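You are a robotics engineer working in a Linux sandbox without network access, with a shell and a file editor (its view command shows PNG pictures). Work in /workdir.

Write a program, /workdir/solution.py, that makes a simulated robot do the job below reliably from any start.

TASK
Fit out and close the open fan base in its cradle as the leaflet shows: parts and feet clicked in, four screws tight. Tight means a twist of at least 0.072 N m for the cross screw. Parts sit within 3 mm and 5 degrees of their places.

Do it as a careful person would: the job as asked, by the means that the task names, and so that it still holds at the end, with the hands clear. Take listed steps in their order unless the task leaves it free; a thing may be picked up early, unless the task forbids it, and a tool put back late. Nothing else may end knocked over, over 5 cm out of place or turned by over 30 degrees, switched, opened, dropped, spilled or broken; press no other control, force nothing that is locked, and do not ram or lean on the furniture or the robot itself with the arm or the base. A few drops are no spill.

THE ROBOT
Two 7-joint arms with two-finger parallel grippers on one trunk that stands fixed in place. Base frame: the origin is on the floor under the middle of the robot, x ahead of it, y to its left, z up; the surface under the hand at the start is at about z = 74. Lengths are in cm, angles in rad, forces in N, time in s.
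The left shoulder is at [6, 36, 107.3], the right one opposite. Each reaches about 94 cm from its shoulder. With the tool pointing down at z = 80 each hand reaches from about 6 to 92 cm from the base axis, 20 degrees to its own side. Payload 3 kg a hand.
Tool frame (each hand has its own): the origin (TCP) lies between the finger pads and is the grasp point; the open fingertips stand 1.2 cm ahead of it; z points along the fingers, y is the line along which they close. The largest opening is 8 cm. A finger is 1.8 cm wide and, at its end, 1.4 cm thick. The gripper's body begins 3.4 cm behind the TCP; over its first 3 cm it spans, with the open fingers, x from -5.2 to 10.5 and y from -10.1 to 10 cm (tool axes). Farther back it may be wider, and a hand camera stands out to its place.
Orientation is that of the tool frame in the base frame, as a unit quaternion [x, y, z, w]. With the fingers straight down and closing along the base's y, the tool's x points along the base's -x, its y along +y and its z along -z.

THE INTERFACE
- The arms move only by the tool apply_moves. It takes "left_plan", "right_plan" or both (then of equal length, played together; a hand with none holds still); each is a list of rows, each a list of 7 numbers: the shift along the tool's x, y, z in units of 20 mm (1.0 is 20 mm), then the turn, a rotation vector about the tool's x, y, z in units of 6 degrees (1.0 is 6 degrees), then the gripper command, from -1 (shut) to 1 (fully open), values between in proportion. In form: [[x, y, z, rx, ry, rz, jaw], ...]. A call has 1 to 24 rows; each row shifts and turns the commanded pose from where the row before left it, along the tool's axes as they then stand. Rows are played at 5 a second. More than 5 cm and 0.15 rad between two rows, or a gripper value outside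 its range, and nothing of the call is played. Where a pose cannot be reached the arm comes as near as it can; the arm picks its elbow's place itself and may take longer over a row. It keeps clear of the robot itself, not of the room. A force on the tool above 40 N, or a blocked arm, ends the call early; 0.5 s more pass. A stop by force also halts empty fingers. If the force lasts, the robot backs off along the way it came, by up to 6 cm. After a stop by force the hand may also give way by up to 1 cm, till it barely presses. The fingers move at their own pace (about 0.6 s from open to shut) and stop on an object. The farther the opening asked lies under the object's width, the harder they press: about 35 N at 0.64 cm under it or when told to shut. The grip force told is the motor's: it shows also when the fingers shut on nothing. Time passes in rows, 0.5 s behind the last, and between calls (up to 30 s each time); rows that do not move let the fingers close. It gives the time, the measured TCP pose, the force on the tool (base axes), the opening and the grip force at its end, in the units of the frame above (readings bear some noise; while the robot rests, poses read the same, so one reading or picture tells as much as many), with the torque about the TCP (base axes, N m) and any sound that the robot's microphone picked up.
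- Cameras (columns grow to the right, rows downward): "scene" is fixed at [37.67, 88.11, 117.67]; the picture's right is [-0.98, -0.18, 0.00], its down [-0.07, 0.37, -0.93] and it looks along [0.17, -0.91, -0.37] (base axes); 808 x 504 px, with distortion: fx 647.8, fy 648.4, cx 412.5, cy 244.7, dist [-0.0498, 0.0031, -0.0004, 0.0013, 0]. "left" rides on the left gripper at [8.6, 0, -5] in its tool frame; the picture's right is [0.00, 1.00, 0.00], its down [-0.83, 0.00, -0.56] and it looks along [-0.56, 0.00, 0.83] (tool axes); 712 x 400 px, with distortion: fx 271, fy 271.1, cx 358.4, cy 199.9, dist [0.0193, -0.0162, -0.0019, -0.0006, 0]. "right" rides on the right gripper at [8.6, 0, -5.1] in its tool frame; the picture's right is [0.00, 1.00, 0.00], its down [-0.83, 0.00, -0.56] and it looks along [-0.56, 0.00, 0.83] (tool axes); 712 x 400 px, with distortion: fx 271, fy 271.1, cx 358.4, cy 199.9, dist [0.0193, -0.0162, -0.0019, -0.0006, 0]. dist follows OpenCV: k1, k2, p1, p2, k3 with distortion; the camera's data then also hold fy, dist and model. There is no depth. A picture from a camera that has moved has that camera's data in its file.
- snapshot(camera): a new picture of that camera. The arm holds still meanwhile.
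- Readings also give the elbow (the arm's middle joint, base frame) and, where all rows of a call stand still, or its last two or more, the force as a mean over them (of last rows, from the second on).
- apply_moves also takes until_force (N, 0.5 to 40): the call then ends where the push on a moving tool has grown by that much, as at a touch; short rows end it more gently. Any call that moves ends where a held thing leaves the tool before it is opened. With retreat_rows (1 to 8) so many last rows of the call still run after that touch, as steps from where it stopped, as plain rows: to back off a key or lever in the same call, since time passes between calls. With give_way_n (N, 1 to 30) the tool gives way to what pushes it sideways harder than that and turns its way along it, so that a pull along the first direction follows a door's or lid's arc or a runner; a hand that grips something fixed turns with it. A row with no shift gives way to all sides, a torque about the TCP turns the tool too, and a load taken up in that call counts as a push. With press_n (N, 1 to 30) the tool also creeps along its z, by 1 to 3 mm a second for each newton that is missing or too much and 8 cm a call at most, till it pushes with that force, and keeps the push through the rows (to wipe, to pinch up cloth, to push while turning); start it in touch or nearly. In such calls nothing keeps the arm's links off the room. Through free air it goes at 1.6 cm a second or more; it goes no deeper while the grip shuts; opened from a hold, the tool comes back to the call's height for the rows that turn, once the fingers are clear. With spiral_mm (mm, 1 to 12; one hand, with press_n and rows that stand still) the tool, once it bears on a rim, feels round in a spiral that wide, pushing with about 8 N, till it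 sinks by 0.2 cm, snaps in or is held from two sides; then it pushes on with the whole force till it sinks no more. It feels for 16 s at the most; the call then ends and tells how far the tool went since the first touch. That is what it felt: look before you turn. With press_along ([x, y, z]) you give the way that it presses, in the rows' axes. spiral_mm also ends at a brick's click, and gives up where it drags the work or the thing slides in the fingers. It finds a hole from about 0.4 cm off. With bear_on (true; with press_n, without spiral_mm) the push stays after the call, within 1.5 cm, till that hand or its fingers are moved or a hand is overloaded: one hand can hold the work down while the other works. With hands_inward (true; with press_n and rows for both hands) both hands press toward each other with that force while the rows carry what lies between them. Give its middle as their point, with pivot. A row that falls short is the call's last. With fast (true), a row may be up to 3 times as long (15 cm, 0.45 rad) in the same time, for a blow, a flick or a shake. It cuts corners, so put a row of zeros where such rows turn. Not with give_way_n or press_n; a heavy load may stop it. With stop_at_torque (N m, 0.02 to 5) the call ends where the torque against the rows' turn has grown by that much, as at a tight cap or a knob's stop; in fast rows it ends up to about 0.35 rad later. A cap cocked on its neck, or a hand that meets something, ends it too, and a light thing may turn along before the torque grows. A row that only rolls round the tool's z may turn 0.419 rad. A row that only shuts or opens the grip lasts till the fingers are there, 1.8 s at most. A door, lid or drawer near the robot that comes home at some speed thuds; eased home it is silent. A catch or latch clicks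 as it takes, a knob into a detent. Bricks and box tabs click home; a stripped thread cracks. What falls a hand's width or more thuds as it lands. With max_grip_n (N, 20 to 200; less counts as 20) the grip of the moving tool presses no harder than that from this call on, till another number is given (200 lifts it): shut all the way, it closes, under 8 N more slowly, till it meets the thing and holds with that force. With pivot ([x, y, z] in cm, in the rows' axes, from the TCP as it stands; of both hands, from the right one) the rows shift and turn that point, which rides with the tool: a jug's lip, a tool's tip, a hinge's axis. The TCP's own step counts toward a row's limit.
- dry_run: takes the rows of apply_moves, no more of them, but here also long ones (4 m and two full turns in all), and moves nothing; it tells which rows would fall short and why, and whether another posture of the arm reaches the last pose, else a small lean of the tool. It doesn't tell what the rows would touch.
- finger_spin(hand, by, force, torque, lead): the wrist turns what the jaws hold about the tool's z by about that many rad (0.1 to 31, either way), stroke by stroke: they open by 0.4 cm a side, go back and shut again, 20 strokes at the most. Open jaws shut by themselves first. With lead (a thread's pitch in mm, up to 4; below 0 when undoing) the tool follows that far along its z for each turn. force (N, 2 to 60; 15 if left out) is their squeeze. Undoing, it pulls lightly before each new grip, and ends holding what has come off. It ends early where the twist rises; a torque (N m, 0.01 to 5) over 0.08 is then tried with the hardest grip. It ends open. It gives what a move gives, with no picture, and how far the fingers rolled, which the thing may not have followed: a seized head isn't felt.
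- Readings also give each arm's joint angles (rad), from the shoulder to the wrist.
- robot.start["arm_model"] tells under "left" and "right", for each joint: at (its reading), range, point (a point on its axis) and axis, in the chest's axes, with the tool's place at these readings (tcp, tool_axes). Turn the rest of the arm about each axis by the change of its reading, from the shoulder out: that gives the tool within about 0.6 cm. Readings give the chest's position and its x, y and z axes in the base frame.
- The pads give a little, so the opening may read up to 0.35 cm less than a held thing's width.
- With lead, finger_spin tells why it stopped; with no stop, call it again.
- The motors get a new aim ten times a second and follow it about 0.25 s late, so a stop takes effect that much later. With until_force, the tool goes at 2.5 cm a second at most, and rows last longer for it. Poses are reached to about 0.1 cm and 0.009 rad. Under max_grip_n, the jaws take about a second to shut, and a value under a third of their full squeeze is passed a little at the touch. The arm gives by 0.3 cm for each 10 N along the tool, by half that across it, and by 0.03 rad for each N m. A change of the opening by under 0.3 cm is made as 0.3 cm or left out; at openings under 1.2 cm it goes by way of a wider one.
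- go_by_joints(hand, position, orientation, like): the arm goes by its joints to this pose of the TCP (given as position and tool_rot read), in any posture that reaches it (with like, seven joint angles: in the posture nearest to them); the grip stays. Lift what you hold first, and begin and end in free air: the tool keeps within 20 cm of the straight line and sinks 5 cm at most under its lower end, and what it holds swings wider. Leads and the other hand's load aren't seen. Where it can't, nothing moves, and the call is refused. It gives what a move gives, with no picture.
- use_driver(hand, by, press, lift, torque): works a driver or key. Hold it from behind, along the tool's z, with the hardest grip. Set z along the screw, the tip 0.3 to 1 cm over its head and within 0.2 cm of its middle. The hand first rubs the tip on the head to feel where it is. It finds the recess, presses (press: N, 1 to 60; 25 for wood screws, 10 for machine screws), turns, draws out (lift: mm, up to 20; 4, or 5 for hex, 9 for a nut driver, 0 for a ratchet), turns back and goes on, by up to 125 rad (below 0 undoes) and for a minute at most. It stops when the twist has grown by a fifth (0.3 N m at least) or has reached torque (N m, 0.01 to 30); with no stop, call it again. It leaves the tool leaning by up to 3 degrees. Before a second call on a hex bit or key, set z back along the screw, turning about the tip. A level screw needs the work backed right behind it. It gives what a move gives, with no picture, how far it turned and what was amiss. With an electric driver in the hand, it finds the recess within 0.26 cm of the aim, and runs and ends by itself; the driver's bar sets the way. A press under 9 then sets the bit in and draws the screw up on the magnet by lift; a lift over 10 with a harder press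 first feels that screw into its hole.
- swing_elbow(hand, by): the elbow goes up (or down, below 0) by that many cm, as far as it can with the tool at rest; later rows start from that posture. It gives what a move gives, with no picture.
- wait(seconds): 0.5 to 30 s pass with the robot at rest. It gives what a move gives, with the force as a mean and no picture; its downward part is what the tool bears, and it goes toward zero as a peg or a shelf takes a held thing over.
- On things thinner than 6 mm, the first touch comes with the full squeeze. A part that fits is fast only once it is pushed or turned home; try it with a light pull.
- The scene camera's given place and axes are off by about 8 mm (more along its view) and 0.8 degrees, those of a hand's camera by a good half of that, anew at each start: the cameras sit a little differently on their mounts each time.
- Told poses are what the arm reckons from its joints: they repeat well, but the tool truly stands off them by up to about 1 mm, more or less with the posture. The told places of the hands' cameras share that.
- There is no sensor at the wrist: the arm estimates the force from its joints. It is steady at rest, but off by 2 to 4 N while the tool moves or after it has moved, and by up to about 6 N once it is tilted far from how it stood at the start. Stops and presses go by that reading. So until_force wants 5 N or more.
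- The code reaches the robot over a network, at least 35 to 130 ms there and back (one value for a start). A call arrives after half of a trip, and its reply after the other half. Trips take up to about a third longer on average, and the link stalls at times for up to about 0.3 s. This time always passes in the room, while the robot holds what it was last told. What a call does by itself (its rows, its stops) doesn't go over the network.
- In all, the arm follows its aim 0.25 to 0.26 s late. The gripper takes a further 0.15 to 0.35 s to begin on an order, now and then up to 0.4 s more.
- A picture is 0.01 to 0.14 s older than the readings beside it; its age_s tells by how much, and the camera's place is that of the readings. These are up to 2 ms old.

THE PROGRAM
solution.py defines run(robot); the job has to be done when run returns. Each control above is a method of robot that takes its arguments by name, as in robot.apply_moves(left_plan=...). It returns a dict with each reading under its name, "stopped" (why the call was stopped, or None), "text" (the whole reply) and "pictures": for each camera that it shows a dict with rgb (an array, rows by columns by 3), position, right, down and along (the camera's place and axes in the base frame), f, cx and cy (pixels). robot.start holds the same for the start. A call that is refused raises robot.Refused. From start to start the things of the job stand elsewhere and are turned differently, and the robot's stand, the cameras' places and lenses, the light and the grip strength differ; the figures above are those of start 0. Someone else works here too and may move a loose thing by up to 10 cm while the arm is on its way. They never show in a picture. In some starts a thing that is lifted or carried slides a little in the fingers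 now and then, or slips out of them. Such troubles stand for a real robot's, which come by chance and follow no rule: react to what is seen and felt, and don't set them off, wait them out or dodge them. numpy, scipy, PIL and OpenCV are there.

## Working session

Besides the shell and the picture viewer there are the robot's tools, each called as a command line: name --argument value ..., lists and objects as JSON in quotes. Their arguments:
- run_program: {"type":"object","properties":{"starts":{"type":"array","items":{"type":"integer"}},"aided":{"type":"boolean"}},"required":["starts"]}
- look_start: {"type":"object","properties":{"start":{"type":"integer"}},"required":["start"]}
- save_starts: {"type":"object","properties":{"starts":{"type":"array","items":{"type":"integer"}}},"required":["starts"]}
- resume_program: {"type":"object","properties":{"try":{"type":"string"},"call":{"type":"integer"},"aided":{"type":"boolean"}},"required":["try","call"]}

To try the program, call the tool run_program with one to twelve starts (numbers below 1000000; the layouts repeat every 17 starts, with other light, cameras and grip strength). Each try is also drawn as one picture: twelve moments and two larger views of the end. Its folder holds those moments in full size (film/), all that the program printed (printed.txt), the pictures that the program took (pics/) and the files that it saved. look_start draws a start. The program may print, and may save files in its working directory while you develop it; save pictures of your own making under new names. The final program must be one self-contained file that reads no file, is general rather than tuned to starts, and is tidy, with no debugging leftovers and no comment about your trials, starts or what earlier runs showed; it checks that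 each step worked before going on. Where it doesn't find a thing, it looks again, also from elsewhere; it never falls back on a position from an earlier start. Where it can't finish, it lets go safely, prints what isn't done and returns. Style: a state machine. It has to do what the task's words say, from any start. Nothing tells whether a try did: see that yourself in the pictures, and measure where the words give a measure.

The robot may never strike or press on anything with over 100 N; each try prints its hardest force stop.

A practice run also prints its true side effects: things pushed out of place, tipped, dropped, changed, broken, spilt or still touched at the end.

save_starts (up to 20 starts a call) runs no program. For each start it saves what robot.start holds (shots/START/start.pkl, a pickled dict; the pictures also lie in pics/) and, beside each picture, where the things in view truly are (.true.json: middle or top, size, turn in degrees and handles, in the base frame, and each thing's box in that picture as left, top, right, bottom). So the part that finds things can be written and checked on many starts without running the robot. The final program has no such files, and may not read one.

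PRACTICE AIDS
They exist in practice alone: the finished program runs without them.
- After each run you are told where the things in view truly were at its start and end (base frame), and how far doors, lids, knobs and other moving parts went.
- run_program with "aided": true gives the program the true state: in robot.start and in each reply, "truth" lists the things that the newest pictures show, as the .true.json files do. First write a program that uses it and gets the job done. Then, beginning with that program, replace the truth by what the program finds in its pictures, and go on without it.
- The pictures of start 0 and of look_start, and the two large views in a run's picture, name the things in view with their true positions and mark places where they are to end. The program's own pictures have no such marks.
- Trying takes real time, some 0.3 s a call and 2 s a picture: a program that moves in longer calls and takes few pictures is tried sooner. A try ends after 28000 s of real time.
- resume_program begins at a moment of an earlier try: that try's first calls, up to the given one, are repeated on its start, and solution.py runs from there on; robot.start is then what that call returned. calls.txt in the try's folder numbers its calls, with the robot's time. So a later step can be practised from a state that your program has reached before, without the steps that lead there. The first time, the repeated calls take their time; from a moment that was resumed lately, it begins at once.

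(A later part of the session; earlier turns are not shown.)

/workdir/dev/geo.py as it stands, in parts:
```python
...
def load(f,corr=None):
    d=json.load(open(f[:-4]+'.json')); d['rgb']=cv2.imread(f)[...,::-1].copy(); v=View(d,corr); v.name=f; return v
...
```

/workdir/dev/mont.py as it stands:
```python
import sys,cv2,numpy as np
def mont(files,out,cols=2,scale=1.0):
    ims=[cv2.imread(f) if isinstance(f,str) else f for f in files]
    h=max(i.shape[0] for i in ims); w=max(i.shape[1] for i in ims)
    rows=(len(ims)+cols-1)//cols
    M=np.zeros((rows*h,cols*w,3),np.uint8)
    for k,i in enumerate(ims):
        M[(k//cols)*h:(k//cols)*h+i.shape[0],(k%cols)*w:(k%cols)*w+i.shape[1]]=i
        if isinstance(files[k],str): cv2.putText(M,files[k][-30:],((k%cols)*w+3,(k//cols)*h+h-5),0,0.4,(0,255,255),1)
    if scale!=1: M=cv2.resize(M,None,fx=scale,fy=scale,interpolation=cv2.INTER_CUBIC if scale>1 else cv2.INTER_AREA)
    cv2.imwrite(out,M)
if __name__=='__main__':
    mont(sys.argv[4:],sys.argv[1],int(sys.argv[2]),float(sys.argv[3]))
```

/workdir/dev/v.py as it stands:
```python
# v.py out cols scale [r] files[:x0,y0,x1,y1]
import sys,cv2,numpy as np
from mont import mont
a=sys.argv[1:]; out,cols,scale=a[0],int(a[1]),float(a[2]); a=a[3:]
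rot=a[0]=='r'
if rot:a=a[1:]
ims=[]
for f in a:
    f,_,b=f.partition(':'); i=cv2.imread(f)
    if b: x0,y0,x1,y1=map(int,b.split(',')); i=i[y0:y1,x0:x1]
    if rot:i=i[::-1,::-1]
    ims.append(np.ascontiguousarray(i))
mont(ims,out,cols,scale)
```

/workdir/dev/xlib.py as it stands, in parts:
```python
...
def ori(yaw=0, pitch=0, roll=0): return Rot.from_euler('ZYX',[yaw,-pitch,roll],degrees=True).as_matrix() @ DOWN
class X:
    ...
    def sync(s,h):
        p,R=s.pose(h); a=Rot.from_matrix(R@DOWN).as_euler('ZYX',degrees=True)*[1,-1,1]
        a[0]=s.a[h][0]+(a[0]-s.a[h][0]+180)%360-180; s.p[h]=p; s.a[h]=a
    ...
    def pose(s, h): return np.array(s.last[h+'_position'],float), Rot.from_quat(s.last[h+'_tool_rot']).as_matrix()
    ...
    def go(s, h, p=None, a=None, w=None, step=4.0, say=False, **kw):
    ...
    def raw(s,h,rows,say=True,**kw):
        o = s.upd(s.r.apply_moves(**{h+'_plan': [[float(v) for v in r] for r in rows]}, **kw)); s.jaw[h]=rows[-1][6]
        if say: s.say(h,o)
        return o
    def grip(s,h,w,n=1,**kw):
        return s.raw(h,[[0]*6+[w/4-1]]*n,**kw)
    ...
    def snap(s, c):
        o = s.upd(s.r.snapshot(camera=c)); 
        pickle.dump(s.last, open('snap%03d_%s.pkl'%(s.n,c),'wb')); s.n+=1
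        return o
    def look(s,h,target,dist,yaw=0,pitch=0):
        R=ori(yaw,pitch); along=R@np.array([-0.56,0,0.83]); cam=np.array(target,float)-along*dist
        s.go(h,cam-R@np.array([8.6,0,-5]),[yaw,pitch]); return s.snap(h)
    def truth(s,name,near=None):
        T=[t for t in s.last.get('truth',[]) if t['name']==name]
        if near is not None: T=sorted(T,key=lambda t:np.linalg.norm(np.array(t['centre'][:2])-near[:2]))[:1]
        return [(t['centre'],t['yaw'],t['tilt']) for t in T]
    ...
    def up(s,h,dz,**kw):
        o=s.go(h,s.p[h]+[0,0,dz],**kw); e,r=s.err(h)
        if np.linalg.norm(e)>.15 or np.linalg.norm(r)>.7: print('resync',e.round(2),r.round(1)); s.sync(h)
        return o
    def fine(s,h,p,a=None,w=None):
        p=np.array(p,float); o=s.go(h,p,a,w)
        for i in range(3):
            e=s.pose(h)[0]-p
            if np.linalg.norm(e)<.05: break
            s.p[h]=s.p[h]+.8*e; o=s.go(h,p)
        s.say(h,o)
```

resume_program --try "015_start0" --call 327 --aided true

```text
start 0: the program ran to its end; ended at 768 s after 99 calls; force stops 0; side effects: fb driver is still touched; picture: runs/017_start0/film.png
truly, at the start (base frame, cm): hanger plate middle [77.2, 11.0, 74.6], turned -88.0 degrees; run capacitor middle [66.2, 35.2, 74.9], turned 99.0 degrees; speed switch middle [40.8, 10.6, 75.0], turned -137.0 degrees; terminal block middle [46.1, 19.6, 74.9], turned 15.0 degrees; cross screw middle [45.8, -16.2, 74.8], turned -137.0 degrees; cross screw middle [78.0, 11.7, 76.1], turned -107.0 degrees; cross screw middle [44.9, -8.1, 74.8], turned 162.0 degrees; cross screw middle [45.2, 8.5, 74.8], turned -24.0 degrees; rubber foot middle [76.3, 8.2, 75.1], turned 172.0 degrees; rubber foot middle [77.6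, -5.3, 75.0], turned 141.0 degrees; rubber foot middle [73.2, -1.6, 75.0], turned 88.0 degrees; red screwdriver middle [57.7, -23.3, 75.5], turned -18.0 degrees; open fan base middle [59.0, 11.0, 77.5], turned -90.0 degrees; sleeve bush middle [58.5, -31.5, 74.7], turned -90.0 degrees; felt ring middle [52.5, -31.5, 74.7], turned -90.0 degrees; shaft spacer middle [64.5, -31.5, 74.6], turned -90.0 degrees
truly, at the end (base frame, cm): hanger plate middle [59.0, 11.2, 80.3], turned -91.0 degrees; cross screw middle [57.0, 1.8, 79.4], turned -163.0 degrees; cross screw middle [61.0, 1.8, 79.9], turned -108.0 degrees; cross screw middle [61.7, 21.2, 79.9], turned 161.0 degrees; cross screw middle [56.7, 21.3, 79.4], turned -79.0 degrees; rubber foot middle [62.6, 5.7, 80.3], turned 169.0 degrees; rubber foot middle [77.6, -5.3, 75.0], turned 141.0 degrees; rubber foot middle [73.2, -1.6, 75.0], turned 88.0 degrees; red screwdriver middle [44.5, 35.3, 97.4], turned 138.0 degrees; open fan base middle [59.1, 11.2, 77.5], turned -91.0 degrees; solder tube middle [61.0, 52.4, 87.2], turned -90.0 degrees; felt ring middle [52.5, -31.5, 74.7], turned -90.0 degrees; fuse tube middle [61.0, 59.2, 86.2], turned -90.0 degrees; black bush cover middle [71.0, -31.5, 75.0], turned 90.0 degrees; fan base leaflet middle [94.6, 10.9, 87.3], turned -90.0 degrees; studded end shield middle [55.0, -42.0, 78.1], turned -84.0 degrees
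rest [0.12, 0.12, 0.11, 0.12] [0.11, 0.12, 0.12]
t: 642.9
left_position: [44.92, 34.95, 105.01]
left_tool_rot: [0.361, 0.933, -0.001, 0.0]
left_force: [-0.4, 0.8, -2.1]
left_mean force: [-0.42, 0.75, -2.18]
left_moment: [0.17, -0.06, -0.07]
left_width: 3.15
left_gripper_force: 30.5
left_joint angles: [0.618, -0.545, -0.56, 2.587, -0.321, 1.052, -0.449]
left_elbow: [0.1, 45.6, 137.91]
right_position: [57.01, 1.55, 88.07]
right_tool_rot: [0.985, 0.172, -0.001, -0.004]
right_force: [-0.5, 1.4, 0.1]
right_mean force: [-0.41, 1.35, 0.1]
right_moment: [-0.13, -0.09, 0.12]
right_width: 1.95
right_gripper_force: 0.0
right_joint angles: [0.646, 0.494, -0.014, 1.895, 0.019, 0.75, -2.868]
right_elbow: [23.8, -22.69, 131.2]
chest position: [-0.01, 0.01, 107.29]
chest axes: [[1.0, 0.0, 0.0], [0.0, 1.0, 0.0], [0.0, 0.0, 1.0]]
cw [0.08, 0.12, 0.07, 0.1, 0.13, 0.21]
cw30 [0.13, 0.07, 0.15, 0.07, 0.2, 0.0, 0.1, 0.16]
ccw [0.1, 0.13, 0.04, 0.09, 0.14, 0.06]
ccw30 [0.04, 0.06, 0.11, 0.13, 0.09, 0.06, 0.12, 0.08]
[([57.1, 1.6, 79.9], -136.0, 0)]
t 676.8 [57.14, 1.61, 81.18] e [0.04, 0.01, -0.07] [0.0, 0.0, -0.1] F [-0.7, 0.7, -0.7] w 1.95 g 0.0 
0 680.7 0.8 0.8 -0.02 0.06 0.02 [-2.6, -0.6, -0.4] [([57.3, 1.6, 79.8], -15.0, 0)] [([59.0, 11.0, 77.5], -88.0, 0)]
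1 688.5 0.78 0.78 0.12 0.01 -0.03 [-0.6, 0.4, -0.3] [([57.1, 1.7, 79.8], 105.0, 0)] [([59.0, 11.1, 77.5], -89.0, 0)]
2 696.6 0.8 0.8 0.19 0.06 0.0 [-2.9, -0.4, -0.3] [([57.2, 1.7, 79.7], -134.0, 0)] [([59.0, 11.1, 77.5], -89.0, 0)]
3 705.0 0.78 0.78 0.15 0.03 0.04 [-1.0, 0.3, -0.3] [([57.2, 1.6, 79.7], -15.0, 0)] [([59.0, 11.1, 77.5], -89.0, 0)]
4 713.0 0.78 0.78 0.04 0.04 0.04 [-1.8, -0.2, 0.0] [([57.2, 1.7, 79.6], 105.0, 0)] [([59.1, 11.1, 77.5], -89.0, 0)]
5 721.3 0.78 0.78 0.05 0.05 0.05 [-1.3, -0.5, -0.4] [([57.1, 1.7, 79.6], -134.0, 0)] [([59.0, 11.1, 77.5], -89.0, 0)]
6 729.5 0.73 0.73 0.14 0.16 0.14 [0.0, 0.7, -0.8] [([57.2, 1.6, 79.5], -14.0, 0)] [([59.1, 11.1, 77.5], -89.0, 0)]
7 737.8 0.76 0.76 0.0 0.1 0.07 [-0.6, 0.9, -0.2] [([57.2, 1.7, 79.5], 110.0, 0)] [([59.1, 11.1, 77.5], -89.0, 0)]
8 746.1 0.78 0.78 0.09 0.06 0.06 [-1.1, 0.1, 0.4] [([57.2, 1.6, 79.4], -129.0, 0)] [([59.1, 11.1, 77.5], -89.0, 0)]
9 755.0 0.76 0.76 0.09 0.08 0.04 [-2.2, 0.1, -0.4] [([57.1, 1.8, 79.4], -162.0, 0)] [([59.1, 11.1, 77.5], -90.0, 0)]
10 763.3 0.78 0.76 0.02 -0.01 0.07 [-2.7, -3.0, -1.4] [([57.0, 1.8, 79.4], -163.0, 0)] [([59.1, 11.2, 77.5], -91.0, 0)]
```

```bash
cd /workdir; head -30 runs/017_start0/printed.txt | cut -c1-250
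```

```text
rest [0.12, 0.12, 0.11, 0.12] [0.11, 0.12, 0.12]
t: 642.9
left_position: [44.92, 34.95, 105.01]
left_tool_rot: [0.361, 0.933, -0.001, 0.0]
left_force: [-0.4, 0.8, -2.1]
left_mean force: [-0.42, 0.75, -2.18]
left_moment: [0.17, -0.06, -0.07]
left_width: 3.15
left_gripper_force: 30.5
left_joint angles: [0.618, -0.545, -0.56, 2.587, -0.321, 1.052, -0.449]
left_elbow: [0.1, 45.6, 137.91]
right_position: [57.01, 1.55, 88.07]
right_tool_rot: [0.985, 0.172, -0.001, -0.004]
right_force: [-0.5, 1.4, 0.1]
right_mean force: [-0.41, 1.35, 0.1]
right_moment: [-0.13, -0.09, 0.12]
right_width: 1.95
right_gripper_force: 0.0
right_joint angles: [0.646, 0.494, -0.014, 1.895, 0.019, 0.75, -2.868]
right_elbow: [23.8, -22.69, 131.2]
chest position: [-0.01, 0.01, 107.29]
chest axes: [[1.0, 0.0, 0.0], [0.0, 1.0, 0.0], [0.0, 0.0, 1.0]]
cw [0.08, 0.12, 0.07, 0.1, 0.13, 0.21]
cw30 [0.13, 0.07, 0.15, 0.07, 0.2, 0.0, 0.1, 0.16]
ccw [0.1, 0.13, 0.04, 0.09, 0.14, 0.06]
ccw30 [0.04, 0.06, 0.11, 0.13, 0.09, 0.06, 0.12, 0.08]
[([57.1, 1.6, 79.9], -136.0, 0)]
t 676.8 [57.14, 1.61, 81.18] e [0.04, 0.01, -0.07] [0.0, 0.0, -0.1] F [-0.7, 0.7, -0.7] w 1.95 g 0.0 
0 680.7 0.8 0.8 -0.02 0.06 0.02 [-2.6, -0.6, -0.4] [([57.3, 1.6, 79.8], -15.0, 0)] [([59.0, 11.0, 77.5], -88.0, 0)]
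1 688.5 0.78 0.78 0.12 0.01 -0.03 [-0.6, 0.4, -0.3] [([57.1, 1.7, 79.8], 105.0, 0)] [([59.0, 11.1, 77.5], -89.0, 0)]
```

```bash
cd /workdir
cat > dev/e8.py <<'EOF'
def run(robot):
    x=X(robot); L='left'; R='right'
    x.a[R][0]=200; x.sync(R); x.a[L][0]=-42; x.sync(L)
    def turn(h,deg,jaw,per=20,**kw):
        n=int(np.ceil(abs(deg)/per)); o=x.raw(h,[[0,0,0,0,0,deg/n/6,jaw]]*n,say=False,**kw); x.a[h][0]-=deg; return o
    S=np.array([57,1.8]); O=1.8/4-1
    def st(tag,m,h=R):
        x.snap(h); print(tag,np.round(m,2).tolist(),'mean %.3f'%np.mean(m),x.truth('cross screw',S),x.truth('open fan base')[0][1],x.last[h+'_force'],x.last[h+'_position'])
    for rep in range(2):
        st('open',[turn(R,4,O)['right_moment'][2] for i in range(12)])
        x.grip(R,0,say=False)
        st('shut',[turn(R,4,-1)['right_moment'][2] for i in range(12)])
        x.grip(R,1.8,say=False)
    turn(R,-192,O)
    for jaw in (O,-1):
        for tq in (.08,.12,.16,.2,.25,.3):
            x.grip(R,1.8,say=False)
            if jaw<O: x.grip(R,0,say=False)
            y0=x.a[R][0]; o=turn(R,20,jaw,per=2,stop_at_torque=tq); x.sync(R); print(jaw,tq,round(y0-x.a[R][0],1),o['right_moment'][2],o['stopped'])
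    x.grip(R,1.8,say=False); st('end',[0]); x.up(R,8); x.go(R,[45,-30,100],70)
    a=[-42,0,0]; tip=np.array([.07,-.2,17.68])
    x.go(L,np.r_[S,84]-ori(*a)@tip,a); x.snap(L)
    S=np.array(x.truth('cross screw',np.array(S))[0][0])+[0,0,.8]
    x.fine(L,S+[0,0,.5]-ori(*a)@tip,a); x.snap(L)
    x.look(R,S+[0,0,1],18,70,30)
    x.go(L,x.p[L]-[0,0,1.2],step=.1,until_force=5); x.snap(R)
    for k in range(10):
        m=[turn(L,2,-1,press_n=10,pivot=tip.tolist())['left_moment'][2] for i in range(6)]; st('drv',m,L)
    x.snap(R)
EOF
cat dev/xlib.py dev/e8.py > solution.py
```

```text
(no output)
```

resume_program --try "017_start0" --call 426 --aided true

```text
start 0: the program ran to its end; ended at 935 s after 173 calls; force stops 0; side effects: fb driver is still touched; picture: runs/018_start0/film.png
truly, at the start (base frame, cm): hanger plate middle [77.2, 11.0, 74.6], turned -88.0 degrees; run capacitor middle [66.2, 35.2, 74.9], turned 99.0 degrees; speed switch middle [40.8, 10.6, 75.0], turned -137.0 degrees; terminal block middle [46.1, 19.6, 74.9], turned 15.0 degrees; cross screw middle [45.8, -16.2, 74.8], turned -137.0 degrees; cross screw middle [78.0, 11.7, 76.1], turned -107.0 degrees; cross screw middle [44.9, -8.1, 74.8], turned 162.0 degrees; cross screw middle [45.2, 8.5, 74.8], turned -24.0 degrees; rubber foot middle [76.3, 8.2, 75.1], turned 172.0 degrees; rubber foot middle [77.6, -5.3, 75.0], turned 141.0 degrees; rubber foot middle [73.2, -1.6, 75.0], turned 88.0 degrees; red screwdriver middle [57.7, -23.3, 75.5], turned -18.0 degrees; open fan base middle [59.0, 11.0, 77.5], turned -90.0 degrees; sleeve bush middle [58.5, -31.5, 74.7], turned -90.0 degrees; felt ring middle [52.5, -31.5, 74.7], turned -90.0 degrees; shaft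 spacer middle [64.5, -31.5, 74.6], turned -90.0 degrees
truly, at the end (base frame, cm): hanger plate middle [59.0, 11.2, 80.3], turned -92.0 degrees; cross screw middle [56.7, 1.8, 79.4], turned 117.0 degrees; cross screw middle [60.7, 1.7, 79.9], turned -109.0 degrees; cross screw middle [61.8, 21.1, 79.9], turned 160.0 degrees; cross screw middle [56.8, 21.3, 79.4], turned -80.0 degrees; rubber foot middle [62.4, 5.6, 80.3], turned 168.0 degrees; rubber foot middle [77.6, -5.3, 75.0], turned 141.0 degrees; rubber foot middle [73.2, -1.6, 75.0], turned 88.0 degrees; red screwdriver middle [57.4, 1.9, 90.1], turned 47.0 degrees; open fan base middle [59.0, 11.1, 77.6], turned -92.0 degrees; felt ring middle [52.5, -31.5, 74.7], turned -90.0 degrees; sleeve bush middle [58.5, -31.5, 74.7], turned -90.0 degrees; shaft spacer middle [64.5, -31.5, 74.6], turned -90.0 degrees; black bush cover middle [71.0, -31.5, 75.0], turned 90.0 degrees; studded end shield middle [55.0, -42.0, 78.1], turned -84.0 degrees; fan base leaflet middle [94.6, 10.9, 87.3], turned -90.0 degrees
.11, 0.14, 0.09] mean 0.121 [([57.1, 1.8, 79.4], -158.0, 0)] -90.0 [-0.7, 0.5, 0.7] [57.1, 1.63, 81.23]
shut [-0.01, 0.04, 0.05, 0.08, 0.05, 0.01, 0.05, 0.07, 0.01, 0.05, 0.12, 0.11] mean 0.052 [([57.1, 1.8, 79.5], -158.0, 0)] -90.0 [-0.8, -0.3, -0.4] [57.09, 1.62, 81.22]
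open [0.11, 0.02, 0.0, 0.0, 0.0, 0.05, 0.07, 0.13, 0.17, 0.13, 0.12, 0.01] mean 0.068 [([57.1, 1.8, 79.4], -158.0, 0)] -90.0 [0.2, 2.4, 0.6] [57.13, 1.6, 81.2]
shut [-0.02, 0.07, 0.07, 0.13, 0.17, 0.04, 0.11, 0.04, 0.06, 0.01, 0.01, 0.04] mean 0.061 [([57.2, 1.6, 79.5], -159.0, 1)] -90.0 [-2.2, 1.9, -1.2] [57.14, 1.61, 81.21]
-0.55 0.08 20.4 0.08 None
-0.55 0.12 19.9 0.09 None
-0.55 0.16 19.8 -0.04 None
-0.55 0.2 20.0 0.09 None
-0.55 0.25 20.0 0.07 None
-0.55 0.3 20.2 0.07 None
-1 0.08 19.8 -0.03 None
-1 0.12 19.8 -0.06 None
-1 0.16 20.2 -0.02 None
-1 0.2 20.0 0.08 None
-1 0.25 20.0 0.02 None
-1 0.3 20.1 0.09 None
end [0] mean 0.000 [([57.1, 1.8, 79.4], -160.0, 0)] -90.0 [-0.9, 1.2, 0.7] [57.11, 1.61, 81.19]
t 884.9 [57.28, 1.89, 98.44] e [-0.01, -0.01, 0.06] [-0.2, -0.2, 0.2] F [-0.4, 0.5, -1.8] w 3.15 g 28.7 
t 889.1 [57.26, 1.91, 98.18] e [-0.03, 0.01, 0.0] [-0.2, -0.2, 0.2] F [-0.5, 1.4, -0.4] w 3.15 g 29.4 ['TOUCH']
drv [0.1, 0.06, -0.19, -0.08, -0.19, 0.1] mean -0.033 [([57.1, 1.8, 79.4], -160.0, 0)] -90.0 [-1.8, -0.7, 9.1] [57.23, 1.87, 98.16]
drv [0.06, 0.03, 0.01, -0.06, -0.13, 0.15] mean 0.010 [([57.1, 1.8, 79.4], -160.0, 0)] -90.0 [-1.7, -0.1, 5.8] [57.35, 1.79, 97.9]
drv [-0.09, -0.04, -0.07, -0.15, -0.16, 0.08] mean -0.072 [([57.1, 1.8, 79.4], -162.0, 0)] -90.0 [-2.6, 1.2, 7.5] [57.33, 1.62, 97.9]
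drv [0.19, 0.0, -0.04, 0.36, 0.25, 0.35] mean 0.185 [([57.1, 1.8, 79.4], -174.0, 0)] -90.0 [-1.3, 0.0, 8.8] [57.34, 1.73, 97.92]
drv [0.53, 0.26, 0.39, 0.34, 0.39, 0.3] mean 0.368 [([57.1, 1.8, 79.4], 175.0, 0)] -90.0 [-3.6, 0.2, 10.5] [57.19, 1.62, 97.92]
drv [0.16, 0.41, 0.43, 0.38, 0.37, 0.54] mean 0.382 [([57.1, 1.8, 79.4], 163.0, 0)] -90.0 [-3.0, 0.4, 7.7] [57.19, 1.57, 97.91]
drv [0.48, 0.43, 0.63, 0.59, 0.4, 0.54] mean 0.512 [([57.1, 1.8, 79.4], 151.0, 0)] -90.0 [-2.6, 0.1, 6.3] [57.16, 1.66, 97.91]
drv [0.58, 0.58, 0.53, 0.68, 0.55, 0.48] mean 0.567 [([57.0, 1.8, 79.4], 140.0, 0)] -91.0 [-1.7, 0.8, 9.3] [57.17, 1.61, 97.91]
drv [0.6, 0.62, 0.54, 0.56, 0.55, 0.57] mean 0.573 [([57.0, 1.8, 79.4], 128.0, 0)] -91.0 [-3.2, 0.1, 9.6] [57.17, 1.64, 97.91]
drv [0.61, 0.52, 0.57, 0.48, 0.49, 0.74] mean 0.568 [([56.7, 1.8, 79.4], 117.0, 0)] -92.0 [-2.7, 0.5, 8.5] [57.07, 1.64, 97.87]
```

```bash
cd /workdir; head -22 runs/018_start0/printed.txt | cut -c1-250
```

```text
open [0.17, 0.27, 0.19, 0.11, 0.05, 0.04, 0.1, 0.07, 0.11, 0.11, 0.14, 0.09] mean 0.121 [([57.1, 1.8, 79.4], -158.0, 0)] -90.0 [-0.7, 0.5, 0.7] [57.1, 1.63, 81.23]
shut [-0.01, 0.04, 0.05, 0.08, 0.05, 0.01, 0.05, 0.07, 0.01, 0.05, 0.12, 0.11] mean 0.052 [([57.1, 1.8, 79.5], -158.0, 0)] -90.0 [-0.8, -0.3, -0.4] [57.09, 1.62, 81.22]
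open [0.11, 0.02, 0.0, 0.0, 0.0, 0.05, 0.07, 0.13, 0.17, 0.13, 0.12, 0.01] mean 0.068 [([57.1, 1.8, 79.4], -158.0, 0)] -90.0 [0.2, 2.4, 0.6] [57.13, 1.6, 81.2]
shut [-0.02, 0.07, 0.07, 0.13, 0.17, 0.04, 0.11, 0.04, 0.06, 0.01, 0.01, 0.04] mean 0.061 [([57.2, 1.6, 79.5], -159.0, 1)] -90.0 [-2.2, 1.9, -1.2] [57.14, 1.61, 81.21]
-0.55 0.08 20.4 0.08 None
-0.55 0.12 19.9 0.09 None
-0.55 0.16 19.8 -0.04 None
-0.55 0.2 20.0 0.09 None
-0.55 0.25 20.0 0.07 None
-0.55 0.3 20.2 0.07 None
-1 0.08 19.8 -0.03 None
-1 0.12 19.8 -0.06 None
-1 0.16 20.2 -0.02 None
-1 0.2 20.0 0.08 None
-1 0.25 20.0 0.02 None
-1 0.3 20.1 0.09 None
end [0] mean 0.000 [([57.1, 1.8, 79.4], -160.0, 0)] -90.0 [-0.9, 1.2, 0.7] [57.11, 1.61, 81.19]
t 884.9 [57.28, 1.89, 98.44] e [-0.01, -0.01, 0.06] [-0.2, -0.2, 0.2] F [-0.4, 0.5, -1.8] w 3.15 g 28.7 
t 889.1 [57.26, 1.91, 98.18] e [-0.03, 0.01, 0.0] [-0.2, -0.2, 0.2] F [-0.5, 1.4, -0.4] w 3.15 g 29.4 ['TOUCH']
drv [0.1, 0.06, -0.19, -0.08, -0.19, 0.1] mean -0.033 [([57.1, 1.8, 79.4], -160.0, 0)] -90.0 [-1.8, -0.7, 9.1] [57.23, 1.87, 98.16]
drv [0.06, 0.03, 0.01, -0.06, -0.13, 0.15] mean 0.010 [([57.1, 1.8, 79.4], -160.0, 0)] -90.0 [-1.7, -0.1, 5.8] [57.35, 1.79, 97.9]
drv [-0.09, -0.04, -0.07, -0.15, -0.16, 0.08] mean -0.072 [([57.1, 1.8, 79.4], -162.0, 0)] -90.0 [-2.6, 1.2, 7.5] [57.33, 1.62, 97.9]
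```

```bash
cd /workdir
cat > dev/e9.py <<'EOF'
def run(robot):
    x=X(robot); L='left'; R='right'
    x.a[R][0]=70; x.sync(R); x.a[L][0]=-160; x.sync(L)
    tip=np.array([.07,-.2,17.9])
    def turn(h,deg,jaw,per=20,**kw):
        n=int(np.ceil(abs(deg)/per)); o=x.raw(h,[[0,0,0,0,0,deg/n/6,jaw]]*n,say=False,**kw); x.a[h][0]-=deg
        if 'heard' in o['text']: print([l for l in o['text'].split('\n') if 'heard' in l])
        return o
    T=lambda: x.pose(L)[0]+x.pose(L)[1]@tip
    turn(L,-10,-1,per=2,press_n=6,pivot=tip.tolist()); x.sync(L); C=T(); a=x.a[L].copy(); print(C,a)
    x.up(L,2); x.sync(L); a=np.array([a[0]+30,0,0]); x.snap(R); x.snap(L)
    for r in (0,.1,.17,.25):
        for d in ([1,0],[-1,0],[0,1],[0,-1])[:4 if r else 1]:
            x.sync(L); x.fine(L,C+np.r_[np.array(d)*r,.6]-ori(*a)@tip,a)
            e0=T()-C
            x.go(L,x.p[L]-[0,0,.8],step=.1,until_force=5); e1=T()-C
            o=turn(L,30,-1,per=3,press_n=8,pivot=tip.tolist()); e2=T()-C
            x.snap(L)
            print('RES',r,d,e0.round(2),e1.round(2),e2.round(2),o['left_force'],o['left_moment'],x.truth('cross screw',C))
            x.sync(L); x.up(L,1.5)
    x.snap(R)
EOF
cat dev/xlib.py dev/e9.py > solution.py
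```

```text
(no output)
```

resume_program --try "018_start0" --call 599 --aided true

```text
start 0: the program ran to its end; ended at 1044 s after 96 calls; force stops 0; side effects: fb driver is still touched; picture: runs/019_start0/film.png
truly, at the start (base frame, cm): hanger plate middle [77.2, 11.0, 74.6], turned -88.0 degrees; run capacitor middle [66.2, 35.2, 74.9], turned 99.0 degrees; speed switch middle [40.8, 10.6, 75.0], turned -137.0 degrees; terminal block middle [46.1, 19.6, 74.9], turned 15.0 degrees; cross screw middle [45.8, -16.2, 74.8], turned -137.0 degrees; cross screw middle [78.0, 11.7, 76.1], turned -107.0 degrees; cross screw middle [44.9, -8.1, 74.8], turned 162.0 degrees; cross screw middle [45.2, 8.5, 74.8], turned -24.0 degrees; rubber foot middle [76.3, 8.2, 75.1], turned 172.0 degrees; rubber foot middle [77.6, -5.3, 75.0], turned 141.0 degrees; rubber foot middle [73.2, -1.6, 75.0], turned 88.0 degrees; red screwdriver middle [57.7, -23.3, 75.5], turned -18.0 degrees; open fan base middle [59.0, 11.0, 77.5], turned -90.0 degrees; sleeve bush middle [58.5, -31.5, 74.7], turned -90.0 degrees; felt ring middle [52.5, -31.5, 74.7], turned -90.0 degrees; shaft spacer middle [64.5, -31.5, 74.6], turned -90.0 degrees
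truly, at the end (base frame, cm): hanger plate middle [58.8, 11.0, 80.3], turned -90.0 degrees; cross screw middle [56.9, 1.6, 79.4], turned -148.0 degrees; cross screw middle [60.9, 1.6, 79.9], turned -107.0 degrees; cross screw middle [61.4, 21.1, 79.9], turned 162.0 degrees; cross screw middle [56.4, 21.1, 79.4], turned -78.0 degrees; rubber foot middle [62.4, 5.5, 80.3], turned 170.0 degrees; rubber foot middle [77.6, -5.3, 75.0], turned 141.0 degrees; rubber foot middle [73.2, -1.6, 75.0], turned 88.0 degrees; red screwdriver middle [57.7, 1.6, 91.1], turned 21.0 degrees; open fan base middle [58.9, 11.0, 77.5], turned -90.0 degrees; felt ring middle [52.5, -31.5, 74.7], turned -90.0 degrees; sleeve bush middle [58.5, -31.5, 74.7], turned -90.0 degrees; shaft spacer middle [64.5, -31.5, 74.6], turned -90.0 degrees; black bush cover middle [71.0, -31.5, 75.0], turned 90.0 degrees; studded end shield middle [55.0, -42.0, 78.1], turned -84.0 degrees; fan base leaflet middle [94.6, 10.9, 87.3], turned -90.0 degrees
6, -0.33, -0.18] [([57.1, 1.5, 79.4], -147.0, 0)]
resync [-0.14  0.07 -0.38] [ 0.1  0.  -0.1]
t 999.1 [57.25, 1.78, 98.79] e [-0.03, 0.05, 0.08] [-0.1, -0.2, -0.6] F [0.5, -1.6, 6.2] w 3.11 g 27.8 
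t 1000.5 [57.27, 1.81, 98.79] e [-0.01, 0.08, 0.0] [-0.1, -0.2, -0.6] F [-1.0, 0.4, -0.5] w 3.11 g 28.4 ['TOUCH']
RES 0.17 [0, 1] [0.04 0.18 0.68] [0.06 0.21 0.68] [0.07 0.19 0.65] [1.2, 0.5, 6.4] [-0.06, -0.28, 0.06] [([57.0, 1.6, 79.4], -147.0, 0)]
resync [-0.02  0.06 -0.45] [0.  0.5 0. ]
t 1007.5 [57.28, 1.38, 98.8] e [-0.0, -0.01, 0.09] [0.1, 0.2, -0.0] F [-1.8, 0.6, 4.9] w 3.11 g 28.4 
t 1008.9 [57.28, 1.38, 98.8] e [-0.0, -0.01, 0.0] [0.1, 0.1, -0.0] F [-1.5, 0.8, 0.6] w 3.11 g 28.7 ['TOUCH']
RES 0.17 [0, -1] [-0.07 -0.13  0.69] [-0.02 -0.14  0.69] [ 0.2  -0.21  0.69] [-0.6, 0.0, 7.8] [0.09, 0.21, 0.01] [([57.0, 1.6, 79.4], -148.0, 0)]
resync [-0.15  0.03 -0.5 ] [0.1 0.  0. ]
t 1015.0 [57.53, 1.53, 98.68] e [-0.0, -0.03, -0.03] [-0.3, 0.1, 0.1] F [-0.8, -0.2, -0.7] w 3.11 g 28.6 
t 1017.0 [57.6, 1.49, 98.42] e [0.07, -0.07, 0.0] [-0.2, 0.1, 0.1] F [-0.4, -0.1, -0.5] w 3.11 g 28.6 ['TOUCH']
RES 0.25 [1, 0] [ 0.22 -0.12  0.57] [ 0.27 -0.13  0.31] [ 0.32 -0.14  0.3 ] [-0.2, 1.1, 6.6] [0.08, -0.21, -0.06] [([56.9, 1.6, 79.4], -148.0, 0)]
resync [-0.09  0.07 -0.44] [-0.1  0.3 -0. ]
t 1023.9 [57.05, 1.56, 98.8] e [0.02, 0.0, 0.09] [-0.0, -0.4, -0.1] F [-0.5, -0.4, 6.5] w 3.11 g 28.6 
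t 1025.2 [57.05, 1.56, 98.81] e [0.02, 0.0, 0.0] [-0.1, -0.3, -0.1] F [-0.8, 0.2, 0.9] w 3.11 g 28.4 ['TOUCH']
RES 0.25 [-1, 0] [-0.1  -0.01  0.69] [-0.13 -0.02  0.7 ] [-0.09 -0.11  0.69] [-1.8, 0.2, 7.8] [0.13, -0.26, -0.04] [([56.9, 1.6, 79.4], -148.0, 0)]
resync [-0.03  0.   -0.43] [0.2 0.3 0. ]
t 1030.8 [57.31, 1.77, 98.7] e [0.03, -0.04, -0.01] [0.0, 0.0, 0.2] F [-0.6, -0.1, -1.7] w 3.11 g 28.7 
t 1032.6 [57.33, 1.79, 98.41] e [0.05, -0.02, 0.0] [0.2, -0.1, 0.2] F [0.1, 0.0, 0.2] w 3.11 g 28.2 ['TOUCH']
RES 0.25 [0, 1] [0.03 0.21 0.59] [0.09 0.3  0.3 ] [0.1  0.26 0.29] [-0.5, -0.1, 6.0] [0.14, 0.14, -0.12] [([56.9, 1.6, 79.4], -148.0, 0)]
resync [-0.1   0.08 -0.44] [-0.2  0.1  0. ]
t 1039.0 [57.24, 1.32, 98.69] e [-0.04, 0.01, -0.02] [0.1, -0.4, 0.2] F [0.0, 1.1, 1.0] w 3.11 g 28.0 
t 1041.0 [57.3, 1.3, 98.41] e [0.02, -0.01, 0.0] [0.0, -0.3, 0.2] F [-0.2, 0.1, 0.6] w 3.11 g 28.1 ['TOUCH']
RES 0.25 [0, -1] [ 0.07 -0.22  0.58] [ 0.1  -0.25  0.3 ] [ 0.06 -0.2   0.29] [-1.2, 1.0, 9.2] [0.01, -0.22, 0.08] [([56.9, 1.6, 79.4], -148.0, 0)]
resync [-0.04  0.08 -0.41] [-0.3  0.2 -0.1]
```

```bash
cd /workdir; grep -v '^t ' runs/019_start0/printed.txt | grep -v resync| cut -c1-250
```

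```text
[57.14845288  1.72112952 80.20949688] [-152.09344104   -0.25086365    0.41673595]
RES 0 [1, 0] [ 0.01 -0.    0.65] [ 0.02 -0.08 -0.01] [ 0.03 -0.07  0.  ] [-2.0, -0.3, 7.3] [0.04, 0.11, 0.08] [([57.2, 1.6, 79.4], -146.0, 0)]
RES 0.1 [1, 0] [0.08 0.03 0.62] [ 0.01 -0.06  0.15] [ 0.02 -0.04 -0.02] [-1.4, 0.9, 4.8] [0.13, 0.27, 0.1] [([57.2, 1.6, 79.4], -146.0, 0)]
RES 0.1 [-1, 0] [-0.07 -0.06  0.61] [ 0.02 -0.18  0.09] [ 0.06 -0.15 -0.01] [0.0, 1.0, 6.9] [-0.09, -0.03, -0.04] [([57.2, 1.5, 79.4], -146.0, 0)]
RES 0.1 [0, 1] [0.04 0.09 0.57] [0.02 0.07 0.23] [-0.05 -0.01 -0.03] [-1.6, 0.7, 7.6] [-0.14, 0.18, -0.04] [([57.1, 1.6, 79.4], -147.0, 0)]
RES 0.1 [0, -1] [ 0.04 -0.17  0.63] [-0.04  0.04  0.07] [ 0.05 -0.07 -0.01] [-2.3, 1.7, 7.5] [0.32, 0.25, -0.03] [([57.1, 1.6, 79.4], -147.0, 0)]
RES 0.17 [1, 0] [ 0.25 -0.04  0.57] [ 0.21 -0.06  0.29] [ 0.32 -0.11  0.29] [-0.6, 0.1, 6.6] [0.13, -0.2, 0.09] [([57.1, 1.5, 79.4], -147.0, 0)]
RES 0.17 [-1, 0] [-0.19  0.07  0.57] [-0.1  -0.01  0.51] [-0.06 -0.03  0.4 ] [-1.9, 0.0, 8.0] [-0.06, -0.33, -0.18] [([57.1, 1.5, 79.4], -147.0, 0)]
RES 0.17 [0, 1] [0.04 0.18 0.68] [0.06 0.21 0.68] [0.07 0.19 0.65] [1.2, 0.5, 6.4] [-0.06, -0.28, 0.06] [([57.0, 1.6, 79.4], -147.0, 0)]
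RES 0.17 [0, -1] [-0.07 -0.13  0.69] [-0.02 -0.14  0.69] [ 0.2  -0.21  0.69] [-0.6, 0.0, 7.8] [0.09, 0.21, 0.01] [([57.0, 1.6, 79.4], -148.0, 0)]
RES 0.25 [1, 0] [ 0.22 -0.12  0.57] [ 0.27 -0.13  0.31] [ 0.32 -0.14  0.3 ] [-0.2, 1.1, 6.6] [0.08, -0.21, -0.06] [([56.9, 1.6, 79.4], -148.0, 0)]
RES 0.25 [-1, 0] [-0.1  -0.01  0.69] [-0.13 -0.02  0.7 ] [-0.09 -0.11  0.69] [-1.8, 0.2, 7.8] [0.13, -0.26, -0.04] [([56.9, 1.6, 79.4], -148.0, 0)]
RES 0.25 [0, 1] [0.03 0.21 0.59] [0.09 0.3  0.3 ] [0.1  0.26 0.29] [-0.5, -0.1, 6.0] [0.14, 0.14, -0.12] [([56.9, 1.6, 79.4], -148.0, 0)]
RES 0.25 [0, -1] [ 0.07 -0.22  0.58] [ 0.1  -0.25  0.3 ] [ 0.06 -0.2   0.29] [-1.2, 1.0, 9.2] [0.01, -0.22, 0.08] [([56.9, 1.6, 79.4], -148.0, 0)]
```

```bash
cd /workdir
python - <<'EOF'
import json,glob,numpy as np,pickle
ab={'hanger plate':'PL','run capacitor':'C','speed switch':'W','terminal block':'T','cross screw':'s','rubber foot':'f','red screwdriver':'D'}
for s in range(17):
    T=[]
    for f in glob.glob(f'shots/{s}/pics/*.true.json'):
        for t in json.load(open(f))['things']:
            if not any(u['name']==t['name'] and u['centre']==t['centre'] for u in T): T.append(t)
    B=np.array([t for t in T if t['name']=='open fan base'][0]['centre'])
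    st=pickle.load(open(f'shots/{s}/start.pkl','rb'))
    out=[]
    for t in sorted(T,key=lambda t:t['name']):
        if t['name'] in ab:
            c=np.array(t['centre']); r=''.join(h for h,y in (('L',36),('R',-36)) if np.hypot(c[0]-6,c[1]-y)<78.5)
            out.append('%s(%.0f,%.0f%s%s)%s'%(ab[t['name']],*(c-B)[:2],' t%d'%t['tilt'] if t['tilt']>3 else '',' y%d'%t['yaw'] if ab[t['name']] in('D','PL') else '',r or '!'))
    print(s,B[:2],st['chest position'],' '.join(out))
EOF
```

```text
0 [59. 11.] [-0.01, 0.01, 107.29] s(-13,-27)LR s(19,1)L s(-14,-19)LR s(-14,-2)LR PL(18,0 y-88)L D(-1,-34 y-18)R f(17,-3)L f(19,-16)R f(14,-13)LR C(7,24)L W(-18,-0)LR T(-13,9)LRTraceback (most recent call last):
  File "<stdin>", line 8, in <module>
IndexError: list index out of range
```

```bash
cd /workdir && python - <<'EOF'
import json,glob,numpy as np,pickle,collections
N=collections.Counter()
for s in range(17):
    names=set()
    for f in glob.glob(f'shots/{s}/pics/*.true.json'):
        names|={t['name'] for t in json.load(open(f))['things']}
    N.update(names)
print(N)
EOF
```

```text
Counter({'cross screw': 17, 'terminal block': 17, 'run capacitor': 17, 'hanger plate': 17, 'rubber foot': 17, 'speed switch': 17, 'red screwdriver': 16, 'felt ring': 15, 'solder tube': 15, 'sleeve bush': 11, 'open fan base': 9, 'fuse tube': 8, 'shaft spacer': 4, 'round capacitor': 4, 'oil bottle': 1, 'studded end shield': 1, 'black bush cover': 1})
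```

```bash
cd /workdir && cat > dev/lay.py <<'EOF'
import json,glob,numpy as np,pickle
ab={'hanger plate':'PL','run capacitor':'C','speed switch':'W','terminal block':'T','cross screw':'s','rubber foot':'f','red screwdriver':'D'}
def things(s):
    T=[]
    for f in glob.glob(f'/workdir/shots/{s%17}/pics/*.true.json'):
        for t in json.load(open(f))['things']:
            if not any(u['name']==t['name'] and u['centre']==t['centre'] for u in T): T.append(t)
    return T
if __name__=='__main__':
  for s in range(17):
    T=things(s)
    B=np.round(np.array([t for t in T if t['name']=='hanger plate'][0]['centre'])-[18,0,0])
    b=[t['centre'] for t in T if t['name']=='open fan base']
    if b: B=np.array(b[0])
    st=pickle.load(open(f'shots/{s}/start.pkl','rb'))
    out=[]
    for t in sorted(T,key=lambda t:t['name']):
        if t['name'] in ab:
            c=np.array(t['centre']); r=''.join(h for h,y in (('L',36),('R',-36)) if np.hypot(c[0]-6,c[1]-y)<78.5)
            out.append('%s(%.0f,%.0f%s%s)%s'%(ab[t['name']],*(c-B)[:2],' t%d'%t['tilt'] if t['tilt']>3 else '',' y%d'%t['yaw'] if ab[t['name']] in('D','PL') else '',r or '!'))
    print(s,B[:2],len(b),' '.join(out))
EOF
python dev/lay.py; cd dev; python v.py /tmp/a.png 2 1.1 r ../shots/{3,8,11}/pics/000_{left,right}.png
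```

```text
0 [59. 11.] 1 s(-13,-27)LR s(19,1)L s(-14,-19)LR s(-14,-2)LR PL(18,0 y-88)L D(-1,-34 y-18)R f(17,-3)L f(19,-16)R f(14,-13)LR C(7,24)L W(-18,-0)LR T(-13,9)LR
1 [59. -7.] 0 s(-10,6)LR s(14,-19)R s(22,2)! s(19,6)! PL(18,-0 y-91)R D(3,-32 y13)R f(12,-8 t173)R f(-10,-11 t90)LR f(-15,-20)LR C(8,17)LR W(-9,22)LR T(-15,14)LR
2 [64. -9.] 1 s(12,-24)R s(8,11)LR s(-14,-25)R s(19,-8)! PL(17,-4 y-92)! f(-13,-20)R f(-12,4)LR f(20,-19)R C(0,26)L W(10,22)L T(-3,19)LR
3 [59.  1.] 1 s(14,2)LR s(14,-13)R s(-14,-3)LR s(16,10)L PL(18,0 y-88)! D(8,-30 y31)R f(1,-16 t90)LR f(10,-15 t90)R f(-10,-15)LR C(-10,22)LR W(-16,13)LR T(1,18)LR
4 [59.  1.] 0 s(-15,-3)LR s(19,-17)R s(2,-15 t78)LR s(19,2)! PL(18,0 y-88)! D(15,-31 y-10)R f(-5,-16 t145)LR f(-12,-9 t180)LR f(11,-17)R C(-17,-9)LR W(-17,18)LR T(-4,25)L
5 [59. -9.] 1 s(-14,-16)LR s(21,0)! s(-11,-6)LR s(11,-15)R PL(18,1 y-92)R D(8,-33 y-23)R f(-14,2)LR f(-11,-20)LR f(18,-8)R C(3,26)LR W(19,26)L T(-0,18)LR
6 [59. -6.] 0 s(-8,-18)LR s(-12,-12)LR s(11,-10)R s(-14,-8)LR PL(18,-0 y-89)R D(16,-31 y6)R f(-11,2)LR f(-14,6)LR f(18,-9)R C(-8,15)LR W(3,16)LR T(14,20)L
7 [59.  1.] 0 s(-16,9)LR s(12,0)LR s(7,-16)LR s(15,4)L PL(18,0 y-88)! D(13,-30 y1)R f(-16,-12)LR f(18,-20)R f(14,-8)R C(16,26)L W(-16,1)LR T(5,24)L
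8 [64. -4.] 1 s(-11,-6)LR s(20,0)! s(-12,-19)LR s(20,-15)! PL(18,0 y-88)! D(6,-29 y31)R f(-14,3)LR f(-15,-5)LR f(10,-14)R C(-18,24)LR W(-21,9)LR T(17,26)L
9 [64. -5.] 0 s(16,-10)R s(-10,10)LR s(11,-4)R s(18,10)! PL(18,0 y-87)! D(4,-32 y0)R f(3,-14 t97)R f(-10,-18)LR f(14,-4)R C(-19,-6)LR W(-17,24)LR T(2,20)LR
10 [59.  1.] 1 s(-12,1)LR s(10,-17)R s(10,-22)R s(11,10)L PL(18,0 y-88)! D(6,-28 y-1)R f(16,-10)R f(-10,-11)LR f(-12,-19)LR C(5,22)L W(19,18)L T(23,26)L
11 [64. 11.] 1 s(12,-0)L s(-16,-16)LR s(-10,-20)LR s(23,-4)! PL(18,0 y-89)! D(5,-34 y-20)R f(-1,-28 t180)LR f(15,-4)! f(17,-20)! C(-14,-2)LR W(-1,21)L T(-13,19)L
12 [59. -4.] 0 s(9,-8)R s(11,9)LR s(-16,2)LR s(-16,-13)LR PL(18,0 y-88)R D(1,-34 y-13)R f(19,-1)R f(12,-5)R f(18,-20)R C(-8,18)LR W(-13,6)LR T(21,19)L
13 [59.  1.] 1 s(-12,-6)LR s(20,-11)R s(22,-9)! s(-11,-2)LR PL(18,-2 y-87)! D(13,-26 y27)R f(19,-6)R f(-9,-16)LR f(-13,-17)LR C(20,15)L W(-7,27)L T(-15,-1)LR
14 [59.  1.] 0 s(-11,8)LR s(16,-23)R s(20,-6)! s(-15,-15)LR PL(18,0 y-88)! D(4,-33 y-20)R f(15,-10)R f(10,-18)R f(11,-23)R C(-16,3)LR W(12,21)L T(4,27)L
15 [59.  5.] 0 s(-15,-6)LR s(18,-7)! s(16,-12)R s(16,-1)L PL(18,-0 y-92)L D(4,-40 y-13)R f(20,-24)R f(10,-22 t34)R f(-15,-25)LR C(-17,-0)LR W(-8,10)LR T(3,17)L
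16 [59.  1.] 1 s(13,5)LR s(-11,-8)LR s(5,-15)LR s(-6,-14)LR PL(18,2 y-91)L D(6,-32 y-22)R f(-14,-23)LR f(16,-1)LR f(-11,6)LR C(-7,24)LR W(8,22)L T(-16,15)LR
```

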